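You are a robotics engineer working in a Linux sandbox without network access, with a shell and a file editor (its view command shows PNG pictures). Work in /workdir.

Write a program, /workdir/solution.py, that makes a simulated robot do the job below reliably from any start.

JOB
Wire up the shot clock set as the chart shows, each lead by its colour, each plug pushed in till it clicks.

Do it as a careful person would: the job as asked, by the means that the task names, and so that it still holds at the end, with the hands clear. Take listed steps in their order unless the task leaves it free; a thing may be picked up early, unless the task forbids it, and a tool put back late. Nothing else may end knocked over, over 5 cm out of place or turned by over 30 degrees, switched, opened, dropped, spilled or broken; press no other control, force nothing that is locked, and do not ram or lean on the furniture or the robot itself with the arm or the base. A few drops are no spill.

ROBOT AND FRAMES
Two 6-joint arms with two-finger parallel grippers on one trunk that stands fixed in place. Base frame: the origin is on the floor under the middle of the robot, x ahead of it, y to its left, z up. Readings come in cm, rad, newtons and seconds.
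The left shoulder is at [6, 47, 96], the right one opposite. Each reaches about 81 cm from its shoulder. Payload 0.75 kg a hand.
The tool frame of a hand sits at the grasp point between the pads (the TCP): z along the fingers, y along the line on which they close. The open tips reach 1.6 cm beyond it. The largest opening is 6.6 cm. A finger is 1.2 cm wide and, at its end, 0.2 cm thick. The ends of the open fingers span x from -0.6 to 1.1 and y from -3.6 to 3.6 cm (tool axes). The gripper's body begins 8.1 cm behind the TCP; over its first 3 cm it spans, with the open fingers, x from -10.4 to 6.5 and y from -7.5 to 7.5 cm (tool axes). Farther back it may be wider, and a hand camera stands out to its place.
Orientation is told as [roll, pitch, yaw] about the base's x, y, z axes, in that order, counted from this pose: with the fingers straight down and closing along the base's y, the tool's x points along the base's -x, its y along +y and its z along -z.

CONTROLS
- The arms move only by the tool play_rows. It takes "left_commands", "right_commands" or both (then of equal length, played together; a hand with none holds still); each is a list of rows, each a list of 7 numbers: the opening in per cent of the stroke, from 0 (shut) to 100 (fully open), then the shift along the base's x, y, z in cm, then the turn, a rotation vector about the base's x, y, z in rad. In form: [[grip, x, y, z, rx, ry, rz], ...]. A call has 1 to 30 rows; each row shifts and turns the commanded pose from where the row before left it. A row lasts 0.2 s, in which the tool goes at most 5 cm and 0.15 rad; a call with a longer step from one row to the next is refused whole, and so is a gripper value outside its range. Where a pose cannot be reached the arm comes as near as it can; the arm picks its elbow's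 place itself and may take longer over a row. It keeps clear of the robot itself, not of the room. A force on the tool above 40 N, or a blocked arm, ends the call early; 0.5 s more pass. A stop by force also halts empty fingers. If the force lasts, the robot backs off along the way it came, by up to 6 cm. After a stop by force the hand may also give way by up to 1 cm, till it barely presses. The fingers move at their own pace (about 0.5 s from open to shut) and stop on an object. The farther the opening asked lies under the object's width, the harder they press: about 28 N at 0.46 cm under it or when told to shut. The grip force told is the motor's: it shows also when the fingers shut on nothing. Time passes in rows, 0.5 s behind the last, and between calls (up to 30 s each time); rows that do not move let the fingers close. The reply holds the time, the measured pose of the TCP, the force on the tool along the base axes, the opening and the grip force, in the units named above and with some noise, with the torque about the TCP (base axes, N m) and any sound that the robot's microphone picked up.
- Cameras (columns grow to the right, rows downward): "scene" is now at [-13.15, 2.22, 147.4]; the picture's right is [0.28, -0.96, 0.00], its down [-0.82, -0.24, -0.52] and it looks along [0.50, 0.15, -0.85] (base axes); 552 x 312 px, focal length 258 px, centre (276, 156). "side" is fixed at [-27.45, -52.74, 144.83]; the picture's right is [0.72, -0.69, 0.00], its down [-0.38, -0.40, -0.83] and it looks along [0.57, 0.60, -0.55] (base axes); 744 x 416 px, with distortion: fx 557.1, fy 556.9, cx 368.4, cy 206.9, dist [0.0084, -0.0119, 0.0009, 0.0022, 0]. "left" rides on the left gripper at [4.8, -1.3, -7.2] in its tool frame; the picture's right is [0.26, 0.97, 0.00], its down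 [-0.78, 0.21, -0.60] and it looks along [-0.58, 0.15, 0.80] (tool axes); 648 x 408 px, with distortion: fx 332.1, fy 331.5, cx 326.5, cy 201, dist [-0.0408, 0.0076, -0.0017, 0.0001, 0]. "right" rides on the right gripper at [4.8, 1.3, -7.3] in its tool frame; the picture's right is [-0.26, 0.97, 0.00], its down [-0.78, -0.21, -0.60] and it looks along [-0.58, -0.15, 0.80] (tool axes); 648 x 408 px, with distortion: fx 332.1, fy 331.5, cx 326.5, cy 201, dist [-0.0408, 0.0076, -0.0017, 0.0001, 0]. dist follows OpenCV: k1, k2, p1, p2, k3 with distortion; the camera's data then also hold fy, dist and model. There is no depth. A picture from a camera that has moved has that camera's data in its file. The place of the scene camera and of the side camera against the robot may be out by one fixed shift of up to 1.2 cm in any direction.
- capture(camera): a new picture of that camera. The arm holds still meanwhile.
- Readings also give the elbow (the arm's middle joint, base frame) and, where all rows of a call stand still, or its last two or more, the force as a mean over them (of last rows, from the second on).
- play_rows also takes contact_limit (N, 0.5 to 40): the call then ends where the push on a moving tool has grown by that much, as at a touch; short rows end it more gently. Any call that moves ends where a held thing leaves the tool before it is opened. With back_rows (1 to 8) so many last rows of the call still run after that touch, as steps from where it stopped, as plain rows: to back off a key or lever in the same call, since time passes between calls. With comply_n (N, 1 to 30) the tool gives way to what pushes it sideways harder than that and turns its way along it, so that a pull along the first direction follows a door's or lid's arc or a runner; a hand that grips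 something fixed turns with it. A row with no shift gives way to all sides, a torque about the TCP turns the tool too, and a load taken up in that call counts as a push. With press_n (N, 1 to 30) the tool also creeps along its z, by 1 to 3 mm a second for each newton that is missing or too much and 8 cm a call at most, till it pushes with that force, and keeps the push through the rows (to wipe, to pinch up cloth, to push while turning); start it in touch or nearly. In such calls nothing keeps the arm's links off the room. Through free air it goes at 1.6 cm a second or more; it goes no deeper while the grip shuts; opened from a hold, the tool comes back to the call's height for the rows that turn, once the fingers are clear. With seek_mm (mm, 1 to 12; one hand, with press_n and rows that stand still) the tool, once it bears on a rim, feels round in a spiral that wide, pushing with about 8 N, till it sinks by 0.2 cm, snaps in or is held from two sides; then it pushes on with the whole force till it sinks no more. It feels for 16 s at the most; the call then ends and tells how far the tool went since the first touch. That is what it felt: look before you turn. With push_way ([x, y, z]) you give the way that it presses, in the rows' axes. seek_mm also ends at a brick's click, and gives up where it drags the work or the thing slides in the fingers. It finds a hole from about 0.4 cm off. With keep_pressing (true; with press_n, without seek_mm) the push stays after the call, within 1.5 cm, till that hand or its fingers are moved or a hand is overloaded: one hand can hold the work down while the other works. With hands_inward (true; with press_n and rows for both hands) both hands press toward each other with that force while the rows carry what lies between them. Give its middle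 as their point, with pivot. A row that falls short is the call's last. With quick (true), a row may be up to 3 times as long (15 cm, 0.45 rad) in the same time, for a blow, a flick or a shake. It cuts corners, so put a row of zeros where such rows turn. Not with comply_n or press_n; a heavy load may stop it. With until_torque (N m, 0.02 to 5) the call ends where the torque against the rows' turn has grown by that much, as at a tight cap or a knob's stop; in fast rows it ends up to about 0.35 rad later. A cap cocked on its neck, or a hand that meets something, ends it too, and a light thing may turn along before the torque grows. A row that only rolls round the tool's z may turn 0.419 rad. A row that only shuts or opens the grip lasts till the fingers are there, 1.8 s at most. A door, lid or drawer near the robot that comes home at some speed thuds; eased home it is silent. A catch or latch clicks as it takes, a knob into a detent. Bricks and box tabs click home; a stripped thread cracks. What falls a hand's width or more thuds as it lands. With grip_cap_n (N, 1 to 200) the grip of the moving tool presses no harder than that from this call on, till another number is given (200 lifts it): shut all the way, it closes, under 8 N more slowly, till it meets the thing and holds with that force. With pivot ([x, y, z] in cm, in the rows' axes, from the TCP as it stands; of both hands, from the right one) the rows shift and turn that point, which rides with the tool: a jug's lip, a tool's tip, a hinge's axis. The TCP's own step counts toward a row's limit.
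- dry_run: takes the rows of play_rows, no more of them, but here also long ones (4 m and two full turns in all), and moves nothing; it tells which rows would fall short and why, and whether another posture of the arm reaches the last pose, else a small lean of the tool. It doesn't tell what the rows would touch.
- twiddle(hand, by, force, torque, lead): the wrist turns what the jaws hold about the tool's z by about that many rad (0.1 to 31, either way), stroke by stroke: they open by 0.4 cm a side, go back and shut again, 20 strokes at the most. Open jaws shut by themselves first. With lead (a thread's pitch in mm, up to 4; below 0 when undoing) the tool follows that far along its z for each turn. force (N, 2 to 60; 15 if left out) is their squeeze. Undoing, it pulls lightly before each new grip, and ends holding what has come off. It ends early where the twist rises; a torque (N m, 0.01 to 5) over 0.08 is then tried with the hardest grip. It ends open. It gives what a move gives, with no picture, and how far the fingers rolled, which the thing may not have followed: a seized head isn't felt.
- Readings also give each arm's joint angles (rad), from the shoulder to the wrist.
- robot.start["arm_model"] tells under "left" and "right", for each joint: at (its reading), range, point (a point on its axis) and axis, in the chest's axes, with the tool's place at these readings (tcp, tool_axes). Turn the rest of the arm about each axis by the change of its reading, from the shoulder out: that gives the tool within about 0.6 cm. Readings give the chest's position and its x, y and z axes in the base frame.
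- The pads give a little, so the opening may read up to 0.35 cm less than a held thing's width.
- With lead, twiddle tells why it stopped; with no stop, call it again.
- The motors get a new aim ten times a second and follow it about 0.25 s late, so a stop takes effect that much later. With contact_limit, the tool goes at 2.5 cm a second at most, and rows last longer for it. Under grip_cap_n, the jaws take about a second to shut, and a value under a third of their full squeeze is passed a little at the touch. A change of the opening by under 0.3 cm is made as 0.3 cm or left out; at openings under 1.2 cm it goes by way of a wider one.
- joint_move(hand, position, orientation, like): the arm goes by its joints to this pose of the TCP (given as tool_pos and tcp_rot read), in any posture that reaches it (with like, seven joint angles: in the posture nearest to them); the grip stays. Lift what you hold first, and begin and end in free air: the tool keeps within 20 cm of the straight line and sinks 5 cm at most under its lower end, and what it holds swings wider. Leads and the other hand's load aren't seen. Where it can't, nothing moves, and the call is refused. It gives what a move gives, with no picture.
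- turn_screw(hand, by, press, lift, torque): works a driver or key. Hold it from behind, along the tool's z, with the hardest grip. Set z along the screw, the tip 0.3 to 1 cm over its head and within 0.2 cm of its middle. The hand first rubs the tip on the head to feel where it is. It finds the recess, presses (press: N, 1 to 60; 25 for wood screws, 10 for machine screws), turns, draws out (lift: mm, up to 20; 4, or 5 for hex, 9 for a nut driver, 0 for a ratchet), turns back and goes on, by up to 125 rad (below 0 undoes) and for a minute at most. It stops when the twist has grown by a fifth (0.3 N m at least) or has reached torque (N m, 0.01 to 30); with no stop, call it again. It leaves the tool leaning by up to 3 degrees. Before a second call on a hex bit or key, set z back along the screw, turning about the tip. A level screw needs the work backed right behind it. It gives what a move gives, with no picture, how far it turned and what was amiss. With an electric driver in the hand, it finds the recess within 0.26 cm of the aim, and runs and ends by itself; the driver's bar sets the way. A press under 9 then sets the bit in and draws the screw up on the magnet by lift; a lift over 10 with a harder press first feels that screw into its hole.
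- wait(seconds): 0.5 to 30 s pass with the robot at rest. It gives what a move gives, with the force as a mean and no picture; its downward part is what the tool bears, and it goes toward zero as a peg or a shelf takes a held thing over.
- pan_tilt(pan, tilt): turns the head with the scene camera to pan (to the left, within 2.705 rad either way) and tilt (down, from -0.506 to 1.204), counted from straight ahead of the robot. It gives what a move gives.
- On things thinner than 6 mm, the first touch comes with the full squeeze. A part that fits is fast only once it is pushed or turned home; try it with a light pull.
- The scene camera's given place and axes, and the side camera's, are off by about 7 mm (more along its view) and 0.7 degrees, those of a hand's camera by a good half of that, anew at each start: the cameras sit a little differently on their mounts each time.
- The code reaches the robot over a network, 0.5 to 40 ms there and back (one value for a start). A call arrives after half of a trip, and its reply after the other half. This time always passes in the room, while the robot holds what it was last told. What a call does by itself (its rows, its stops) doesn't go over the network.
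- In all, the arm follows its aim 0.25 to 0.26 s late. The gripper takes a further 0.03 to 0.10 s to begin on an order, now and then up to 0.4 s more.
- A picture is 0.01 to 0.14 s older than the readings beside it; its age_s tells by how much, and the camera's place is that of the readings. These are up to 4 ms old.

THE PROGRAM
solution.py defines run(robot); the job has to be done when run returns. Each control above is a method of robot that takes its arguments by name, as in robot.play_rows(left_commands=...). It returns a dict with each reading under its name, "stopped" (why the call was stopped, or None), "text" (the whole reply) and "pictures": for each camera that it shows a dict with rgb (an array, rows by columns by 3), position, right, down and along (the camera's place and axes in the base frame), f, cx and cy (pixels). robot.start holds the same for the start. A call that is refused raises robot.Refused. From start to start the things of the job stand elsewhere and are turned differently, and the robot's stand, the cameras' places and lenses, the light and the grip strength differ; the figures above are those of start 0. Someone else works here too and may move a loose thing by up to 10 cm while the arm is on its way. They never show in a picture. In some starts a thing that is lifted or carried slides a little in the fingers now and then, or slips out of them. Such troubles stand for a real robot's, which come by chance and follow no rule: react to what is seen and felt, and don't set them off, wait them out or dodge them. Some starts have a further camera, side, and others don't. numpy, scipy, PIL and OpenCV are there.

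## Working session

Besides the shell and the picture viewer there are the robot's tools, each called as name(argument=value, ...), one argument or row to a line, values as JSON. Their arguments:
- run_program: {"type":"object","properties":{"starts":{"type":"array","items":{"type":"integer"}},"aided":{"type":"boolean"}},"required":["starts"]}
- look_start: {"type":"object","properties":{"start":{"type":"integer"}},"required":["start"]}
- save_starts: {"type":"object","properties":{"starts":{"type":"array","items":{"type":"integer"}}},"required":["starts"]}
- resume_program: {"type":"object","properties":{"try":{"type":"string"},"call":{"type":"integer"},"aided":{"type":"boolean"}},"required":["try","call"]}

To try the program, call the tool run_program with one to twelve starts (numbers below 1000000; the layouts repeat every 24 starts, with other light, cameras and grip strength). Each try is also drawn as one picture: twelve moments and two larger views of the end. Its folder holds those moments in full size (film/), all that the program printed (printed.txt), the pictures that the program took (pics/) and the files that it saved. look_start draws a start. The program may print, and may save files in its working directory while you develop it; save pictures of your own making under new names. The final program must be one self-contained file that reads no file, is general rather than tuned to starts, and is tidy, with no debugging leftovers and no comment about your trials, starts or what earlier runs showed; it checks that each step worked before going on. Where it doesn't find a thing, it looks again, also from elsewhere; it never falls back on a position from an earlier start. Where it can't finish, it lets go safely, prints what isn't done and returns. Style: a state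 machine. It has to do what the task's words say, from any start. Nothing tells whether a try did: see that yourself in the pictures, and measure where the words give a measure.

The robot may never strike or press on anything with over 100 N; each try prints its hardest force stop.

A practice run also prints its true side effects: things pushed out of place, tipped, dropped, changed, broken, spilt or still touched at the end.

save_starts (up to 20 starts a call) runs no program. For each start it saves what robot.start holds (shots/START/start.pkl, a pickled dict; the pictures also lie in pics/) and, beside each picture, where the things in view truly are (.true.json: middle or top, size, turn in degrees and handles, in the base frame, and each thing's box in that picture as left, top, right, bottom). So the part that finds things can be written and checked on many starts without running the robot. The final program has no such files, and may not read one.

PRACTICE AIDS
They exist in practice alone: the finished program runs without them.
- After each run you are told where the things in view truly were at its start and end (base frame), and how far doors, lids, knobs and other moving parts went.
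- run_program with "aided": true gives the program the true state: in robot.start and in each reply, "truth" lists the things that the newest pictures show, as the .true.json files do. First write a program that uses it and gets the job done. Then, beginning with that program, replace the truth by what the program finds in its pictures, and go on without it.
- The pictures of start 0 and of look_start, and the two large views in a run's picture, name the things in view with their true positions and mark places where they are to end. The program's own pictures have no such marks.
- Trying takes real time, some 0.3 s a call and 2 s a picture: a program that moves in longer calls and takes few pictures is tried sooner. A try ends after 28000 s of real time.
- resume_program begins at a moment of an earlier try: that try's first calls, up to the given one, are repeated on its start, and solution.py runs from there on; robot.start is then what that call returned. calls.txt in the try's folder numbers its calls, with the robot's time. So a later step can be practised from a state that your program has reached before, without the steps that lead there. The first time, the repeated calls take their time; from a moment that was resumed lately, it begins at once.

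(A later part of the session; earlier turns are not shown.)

View /workdir/dev/l1.png

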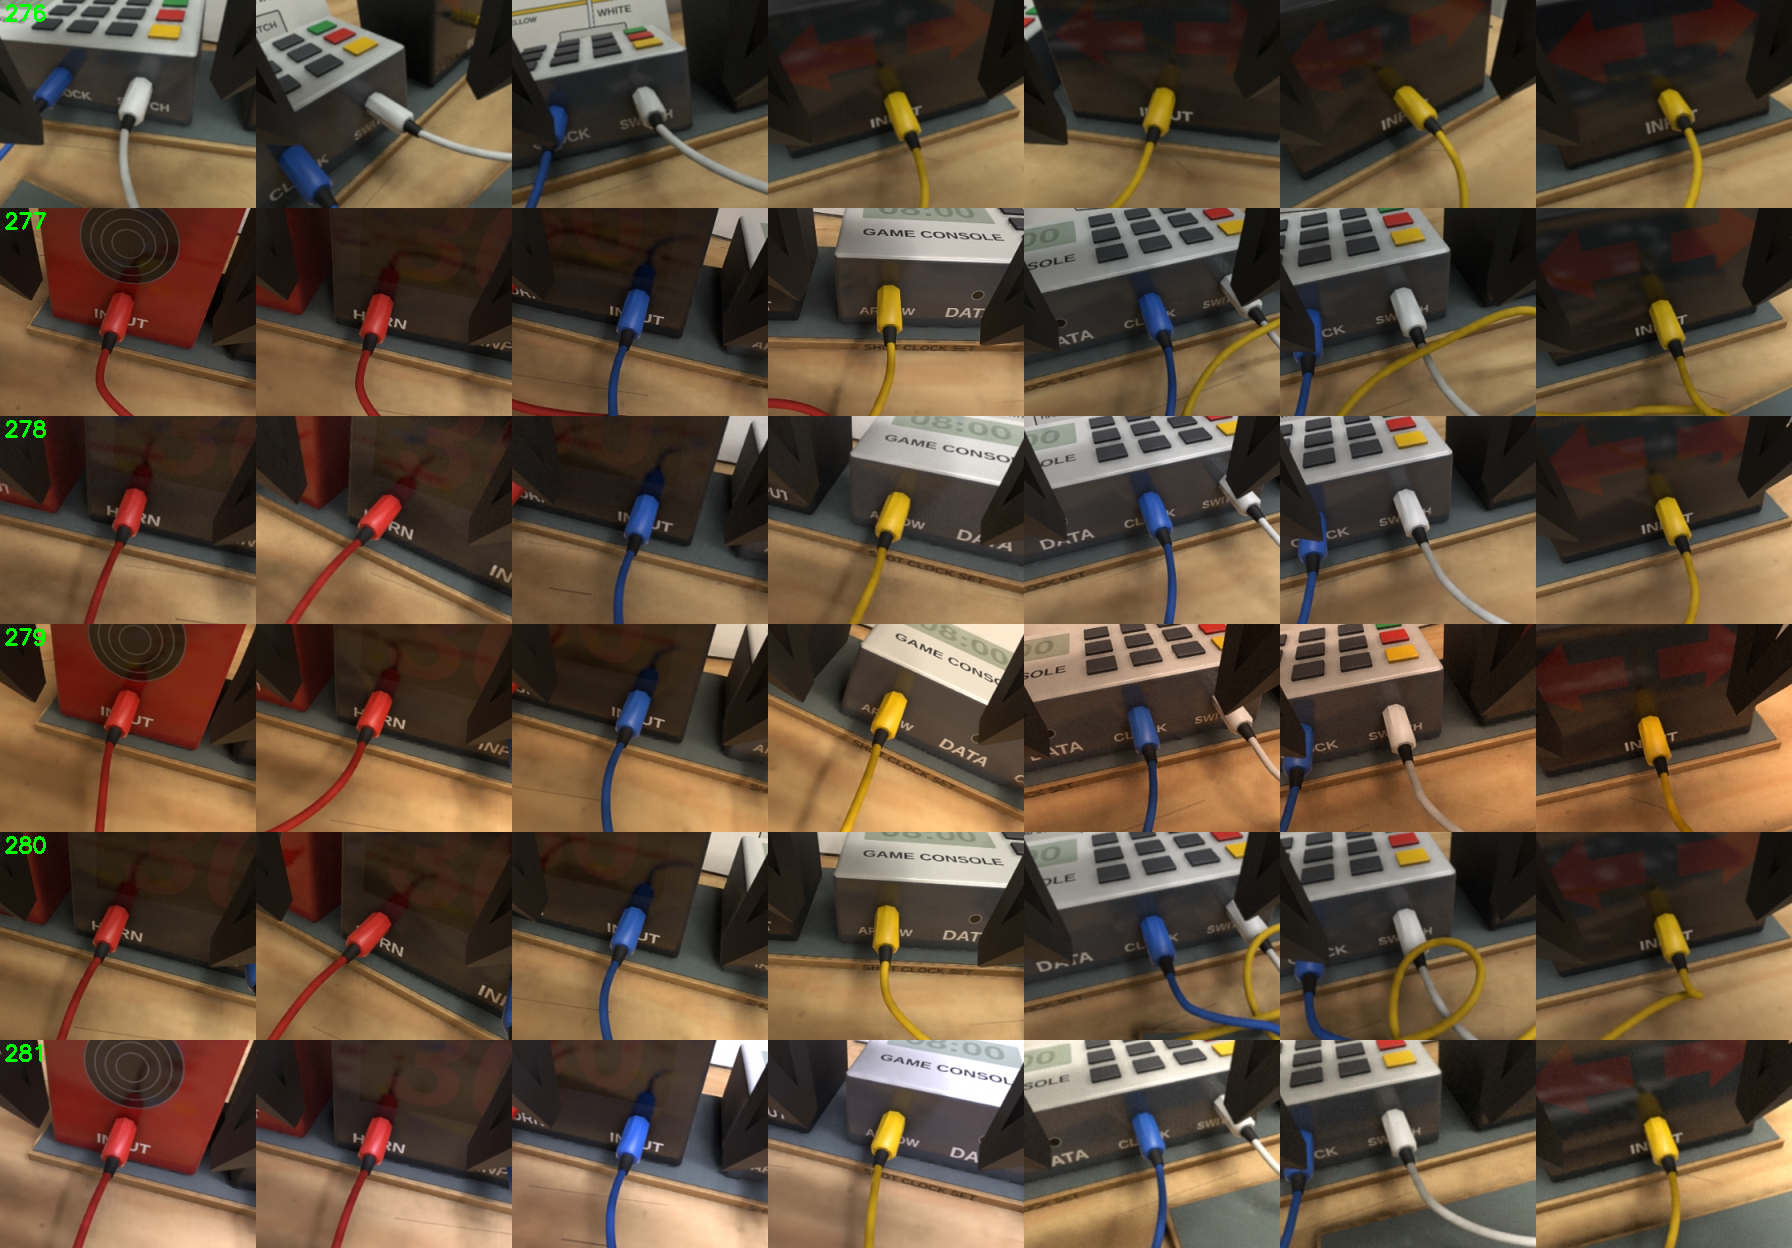

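View /workdir/dev/l2.png

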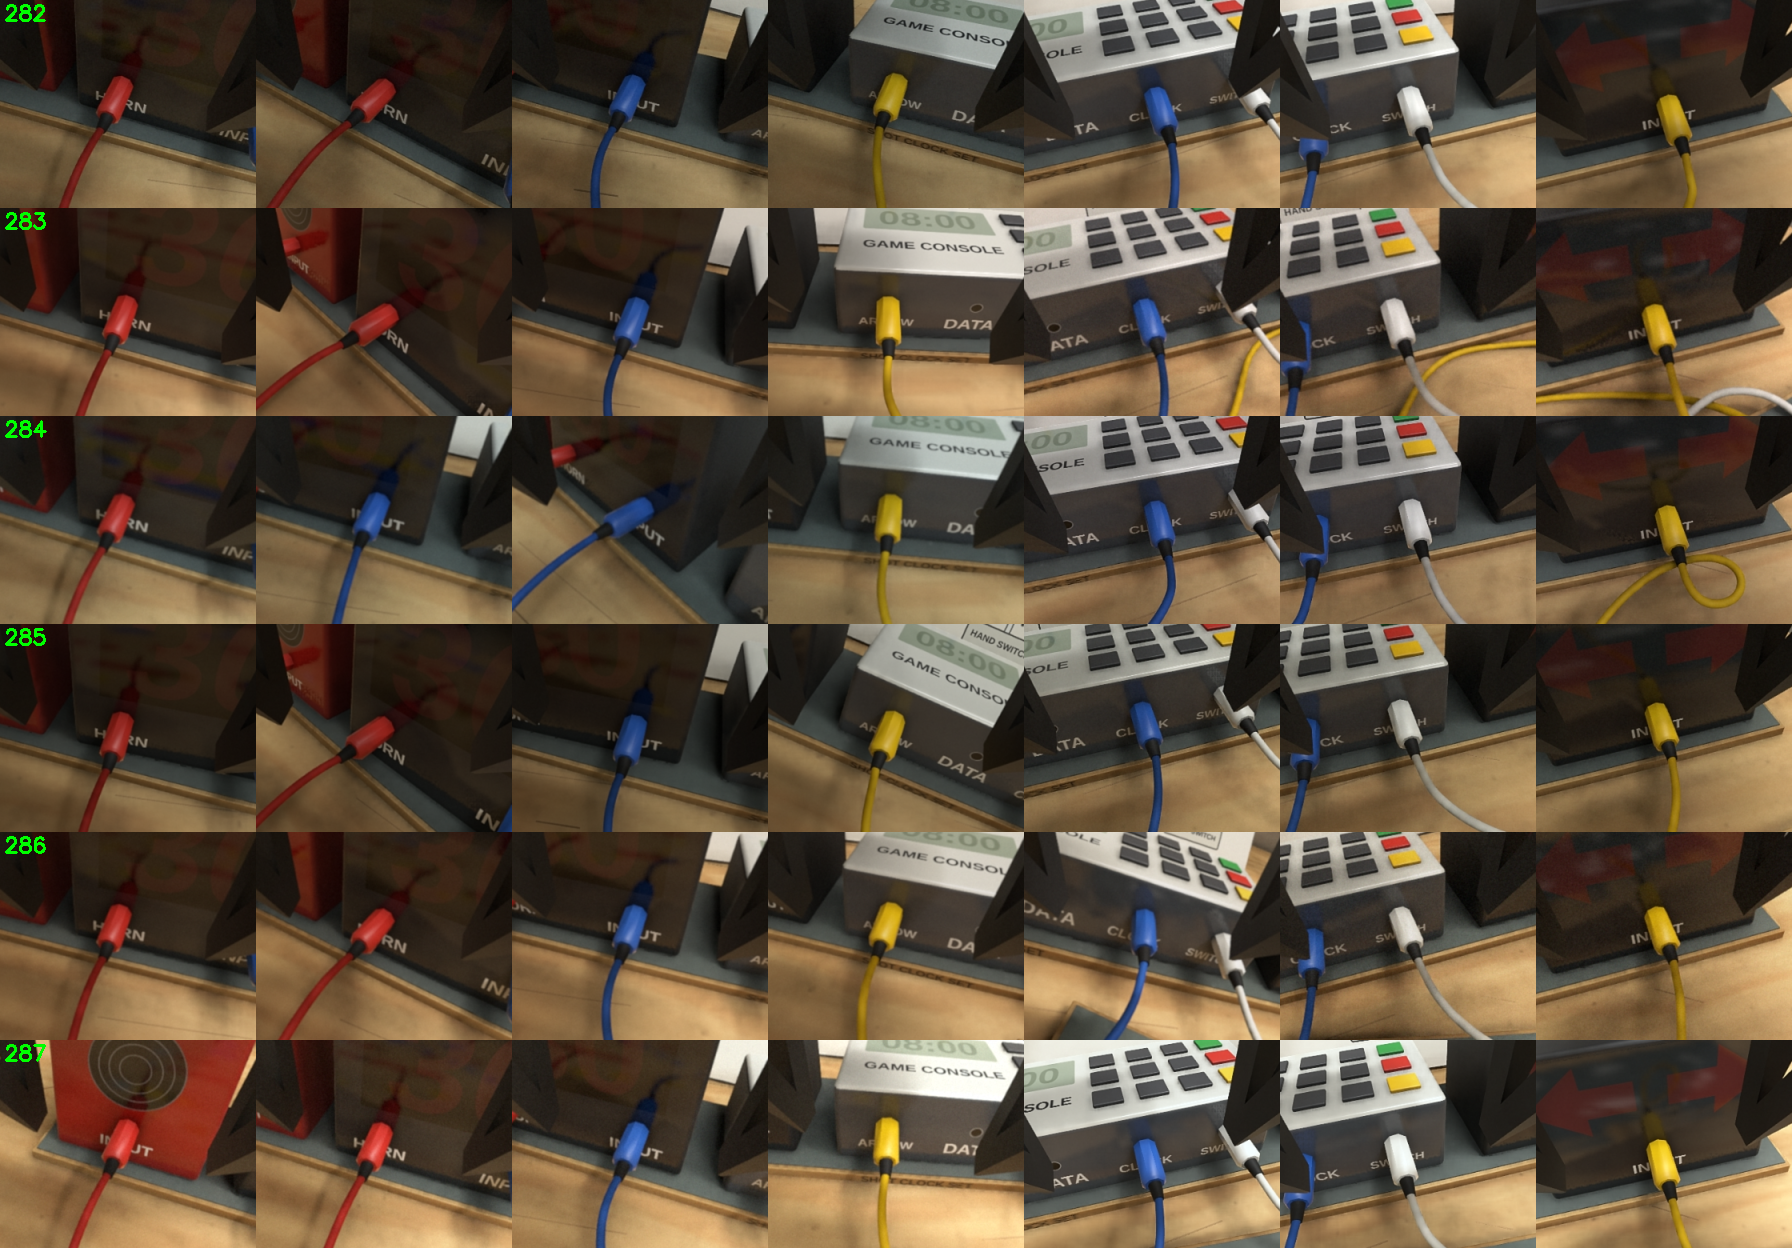

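View /workdir/dev/l3.png

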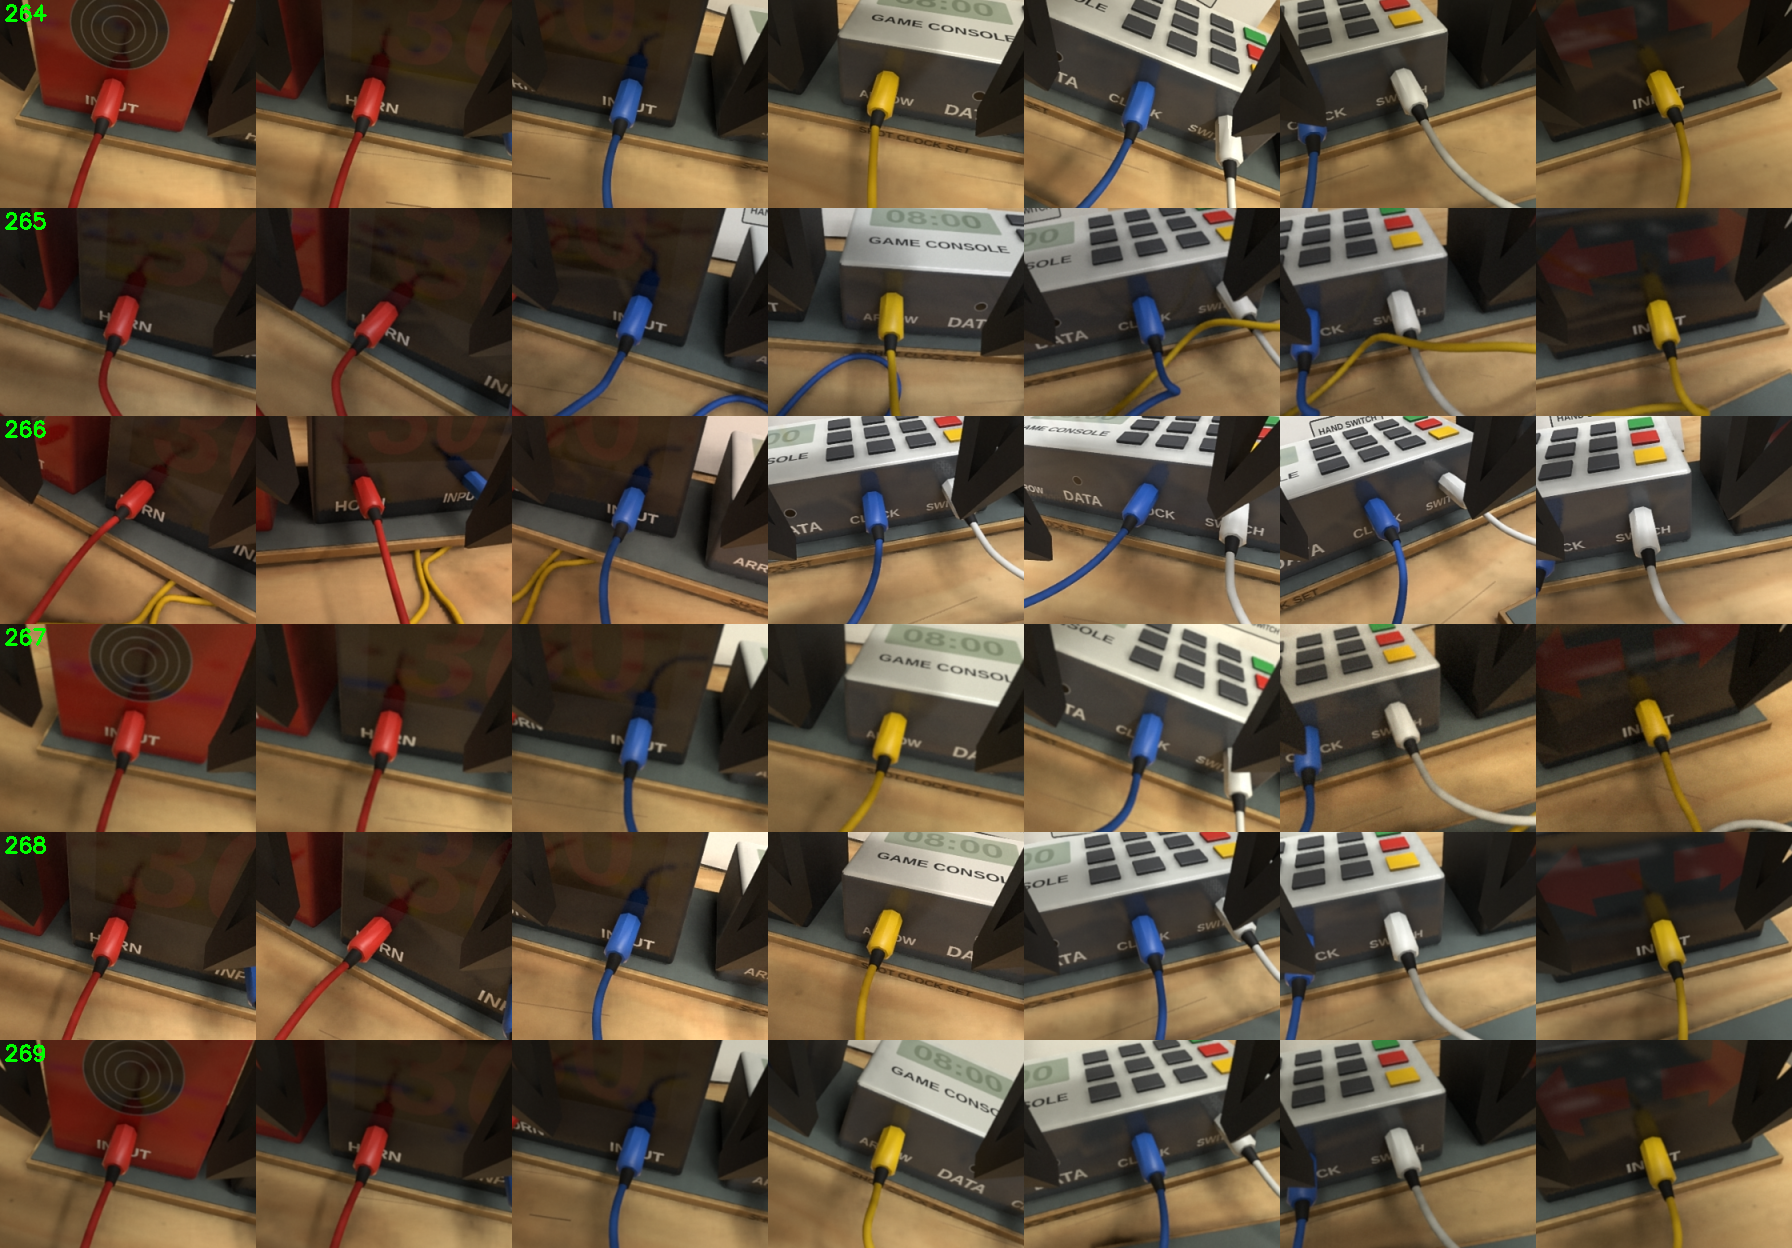

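View /workdir/dev/l4.png

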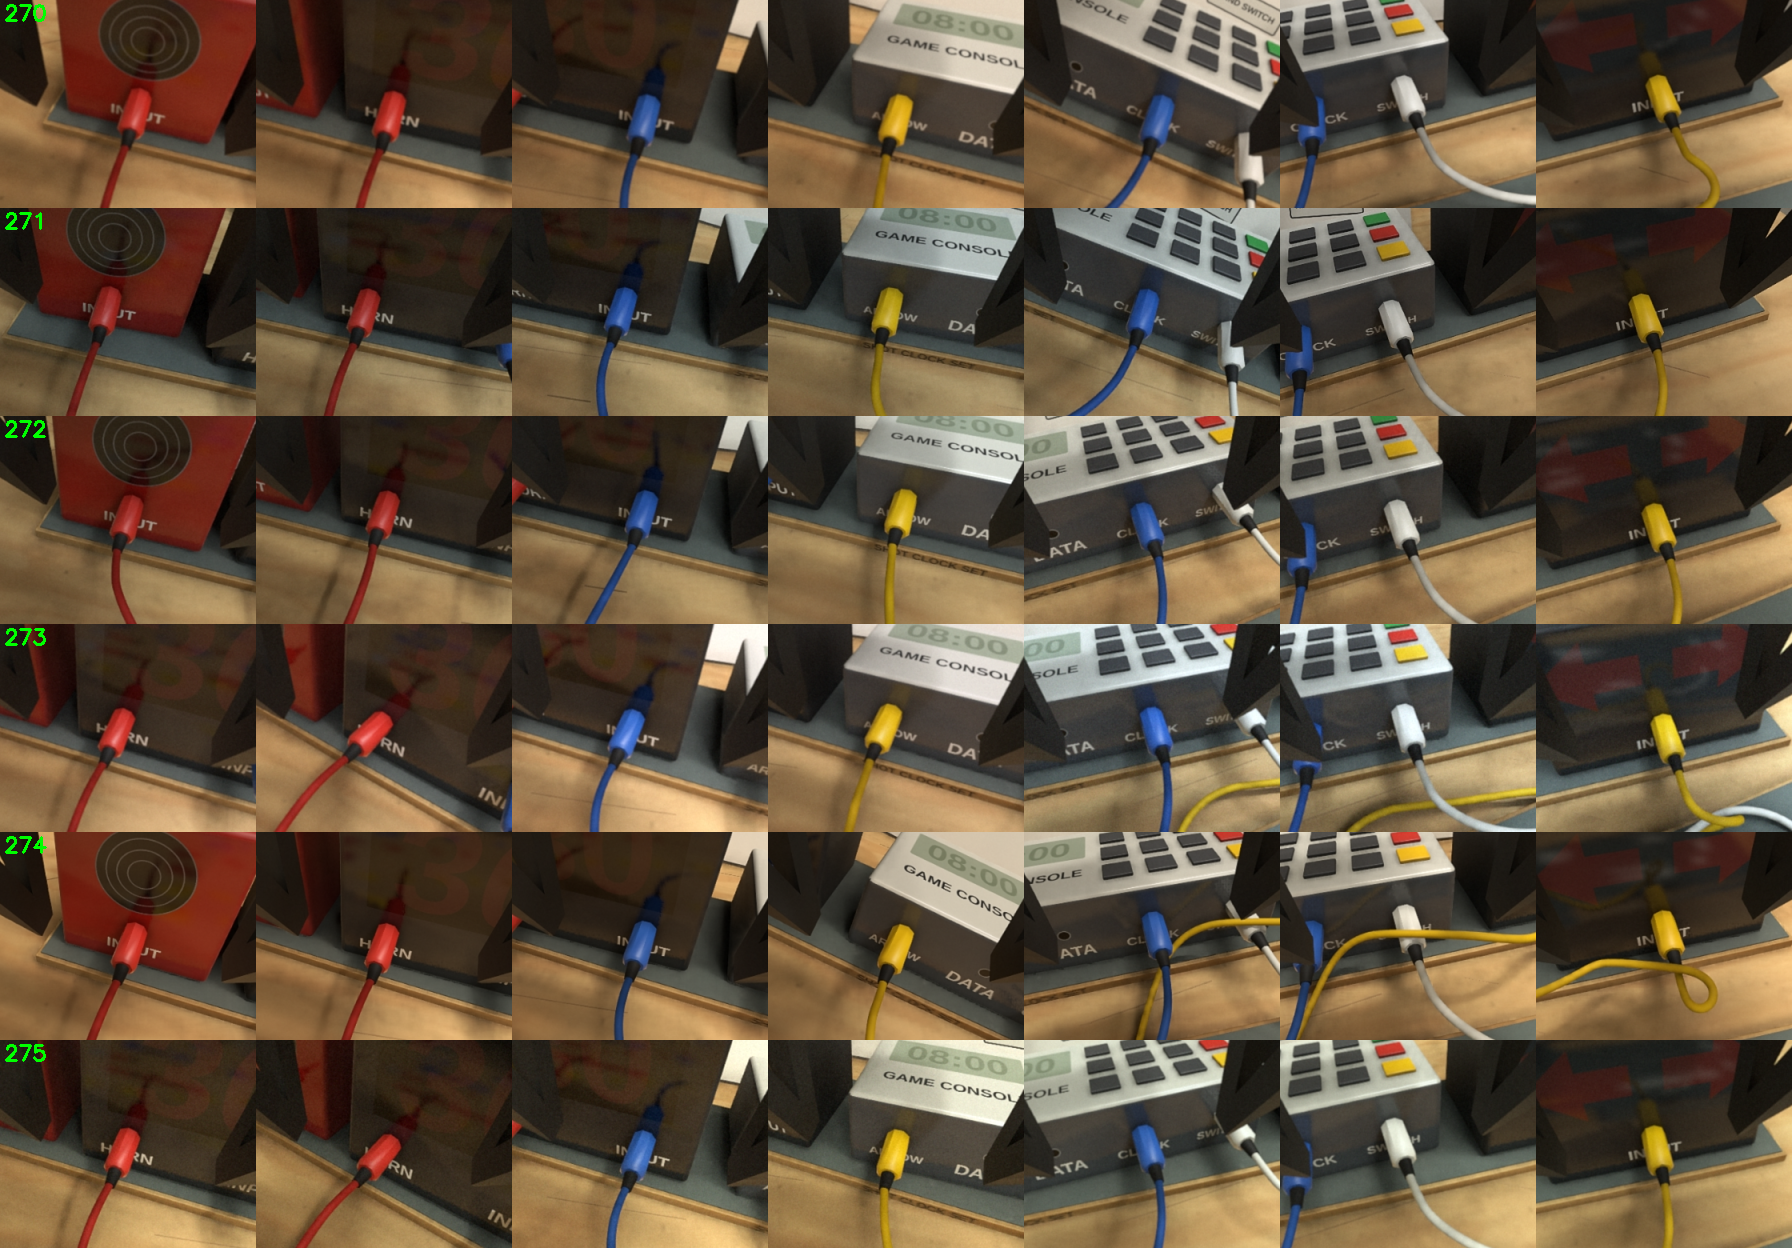

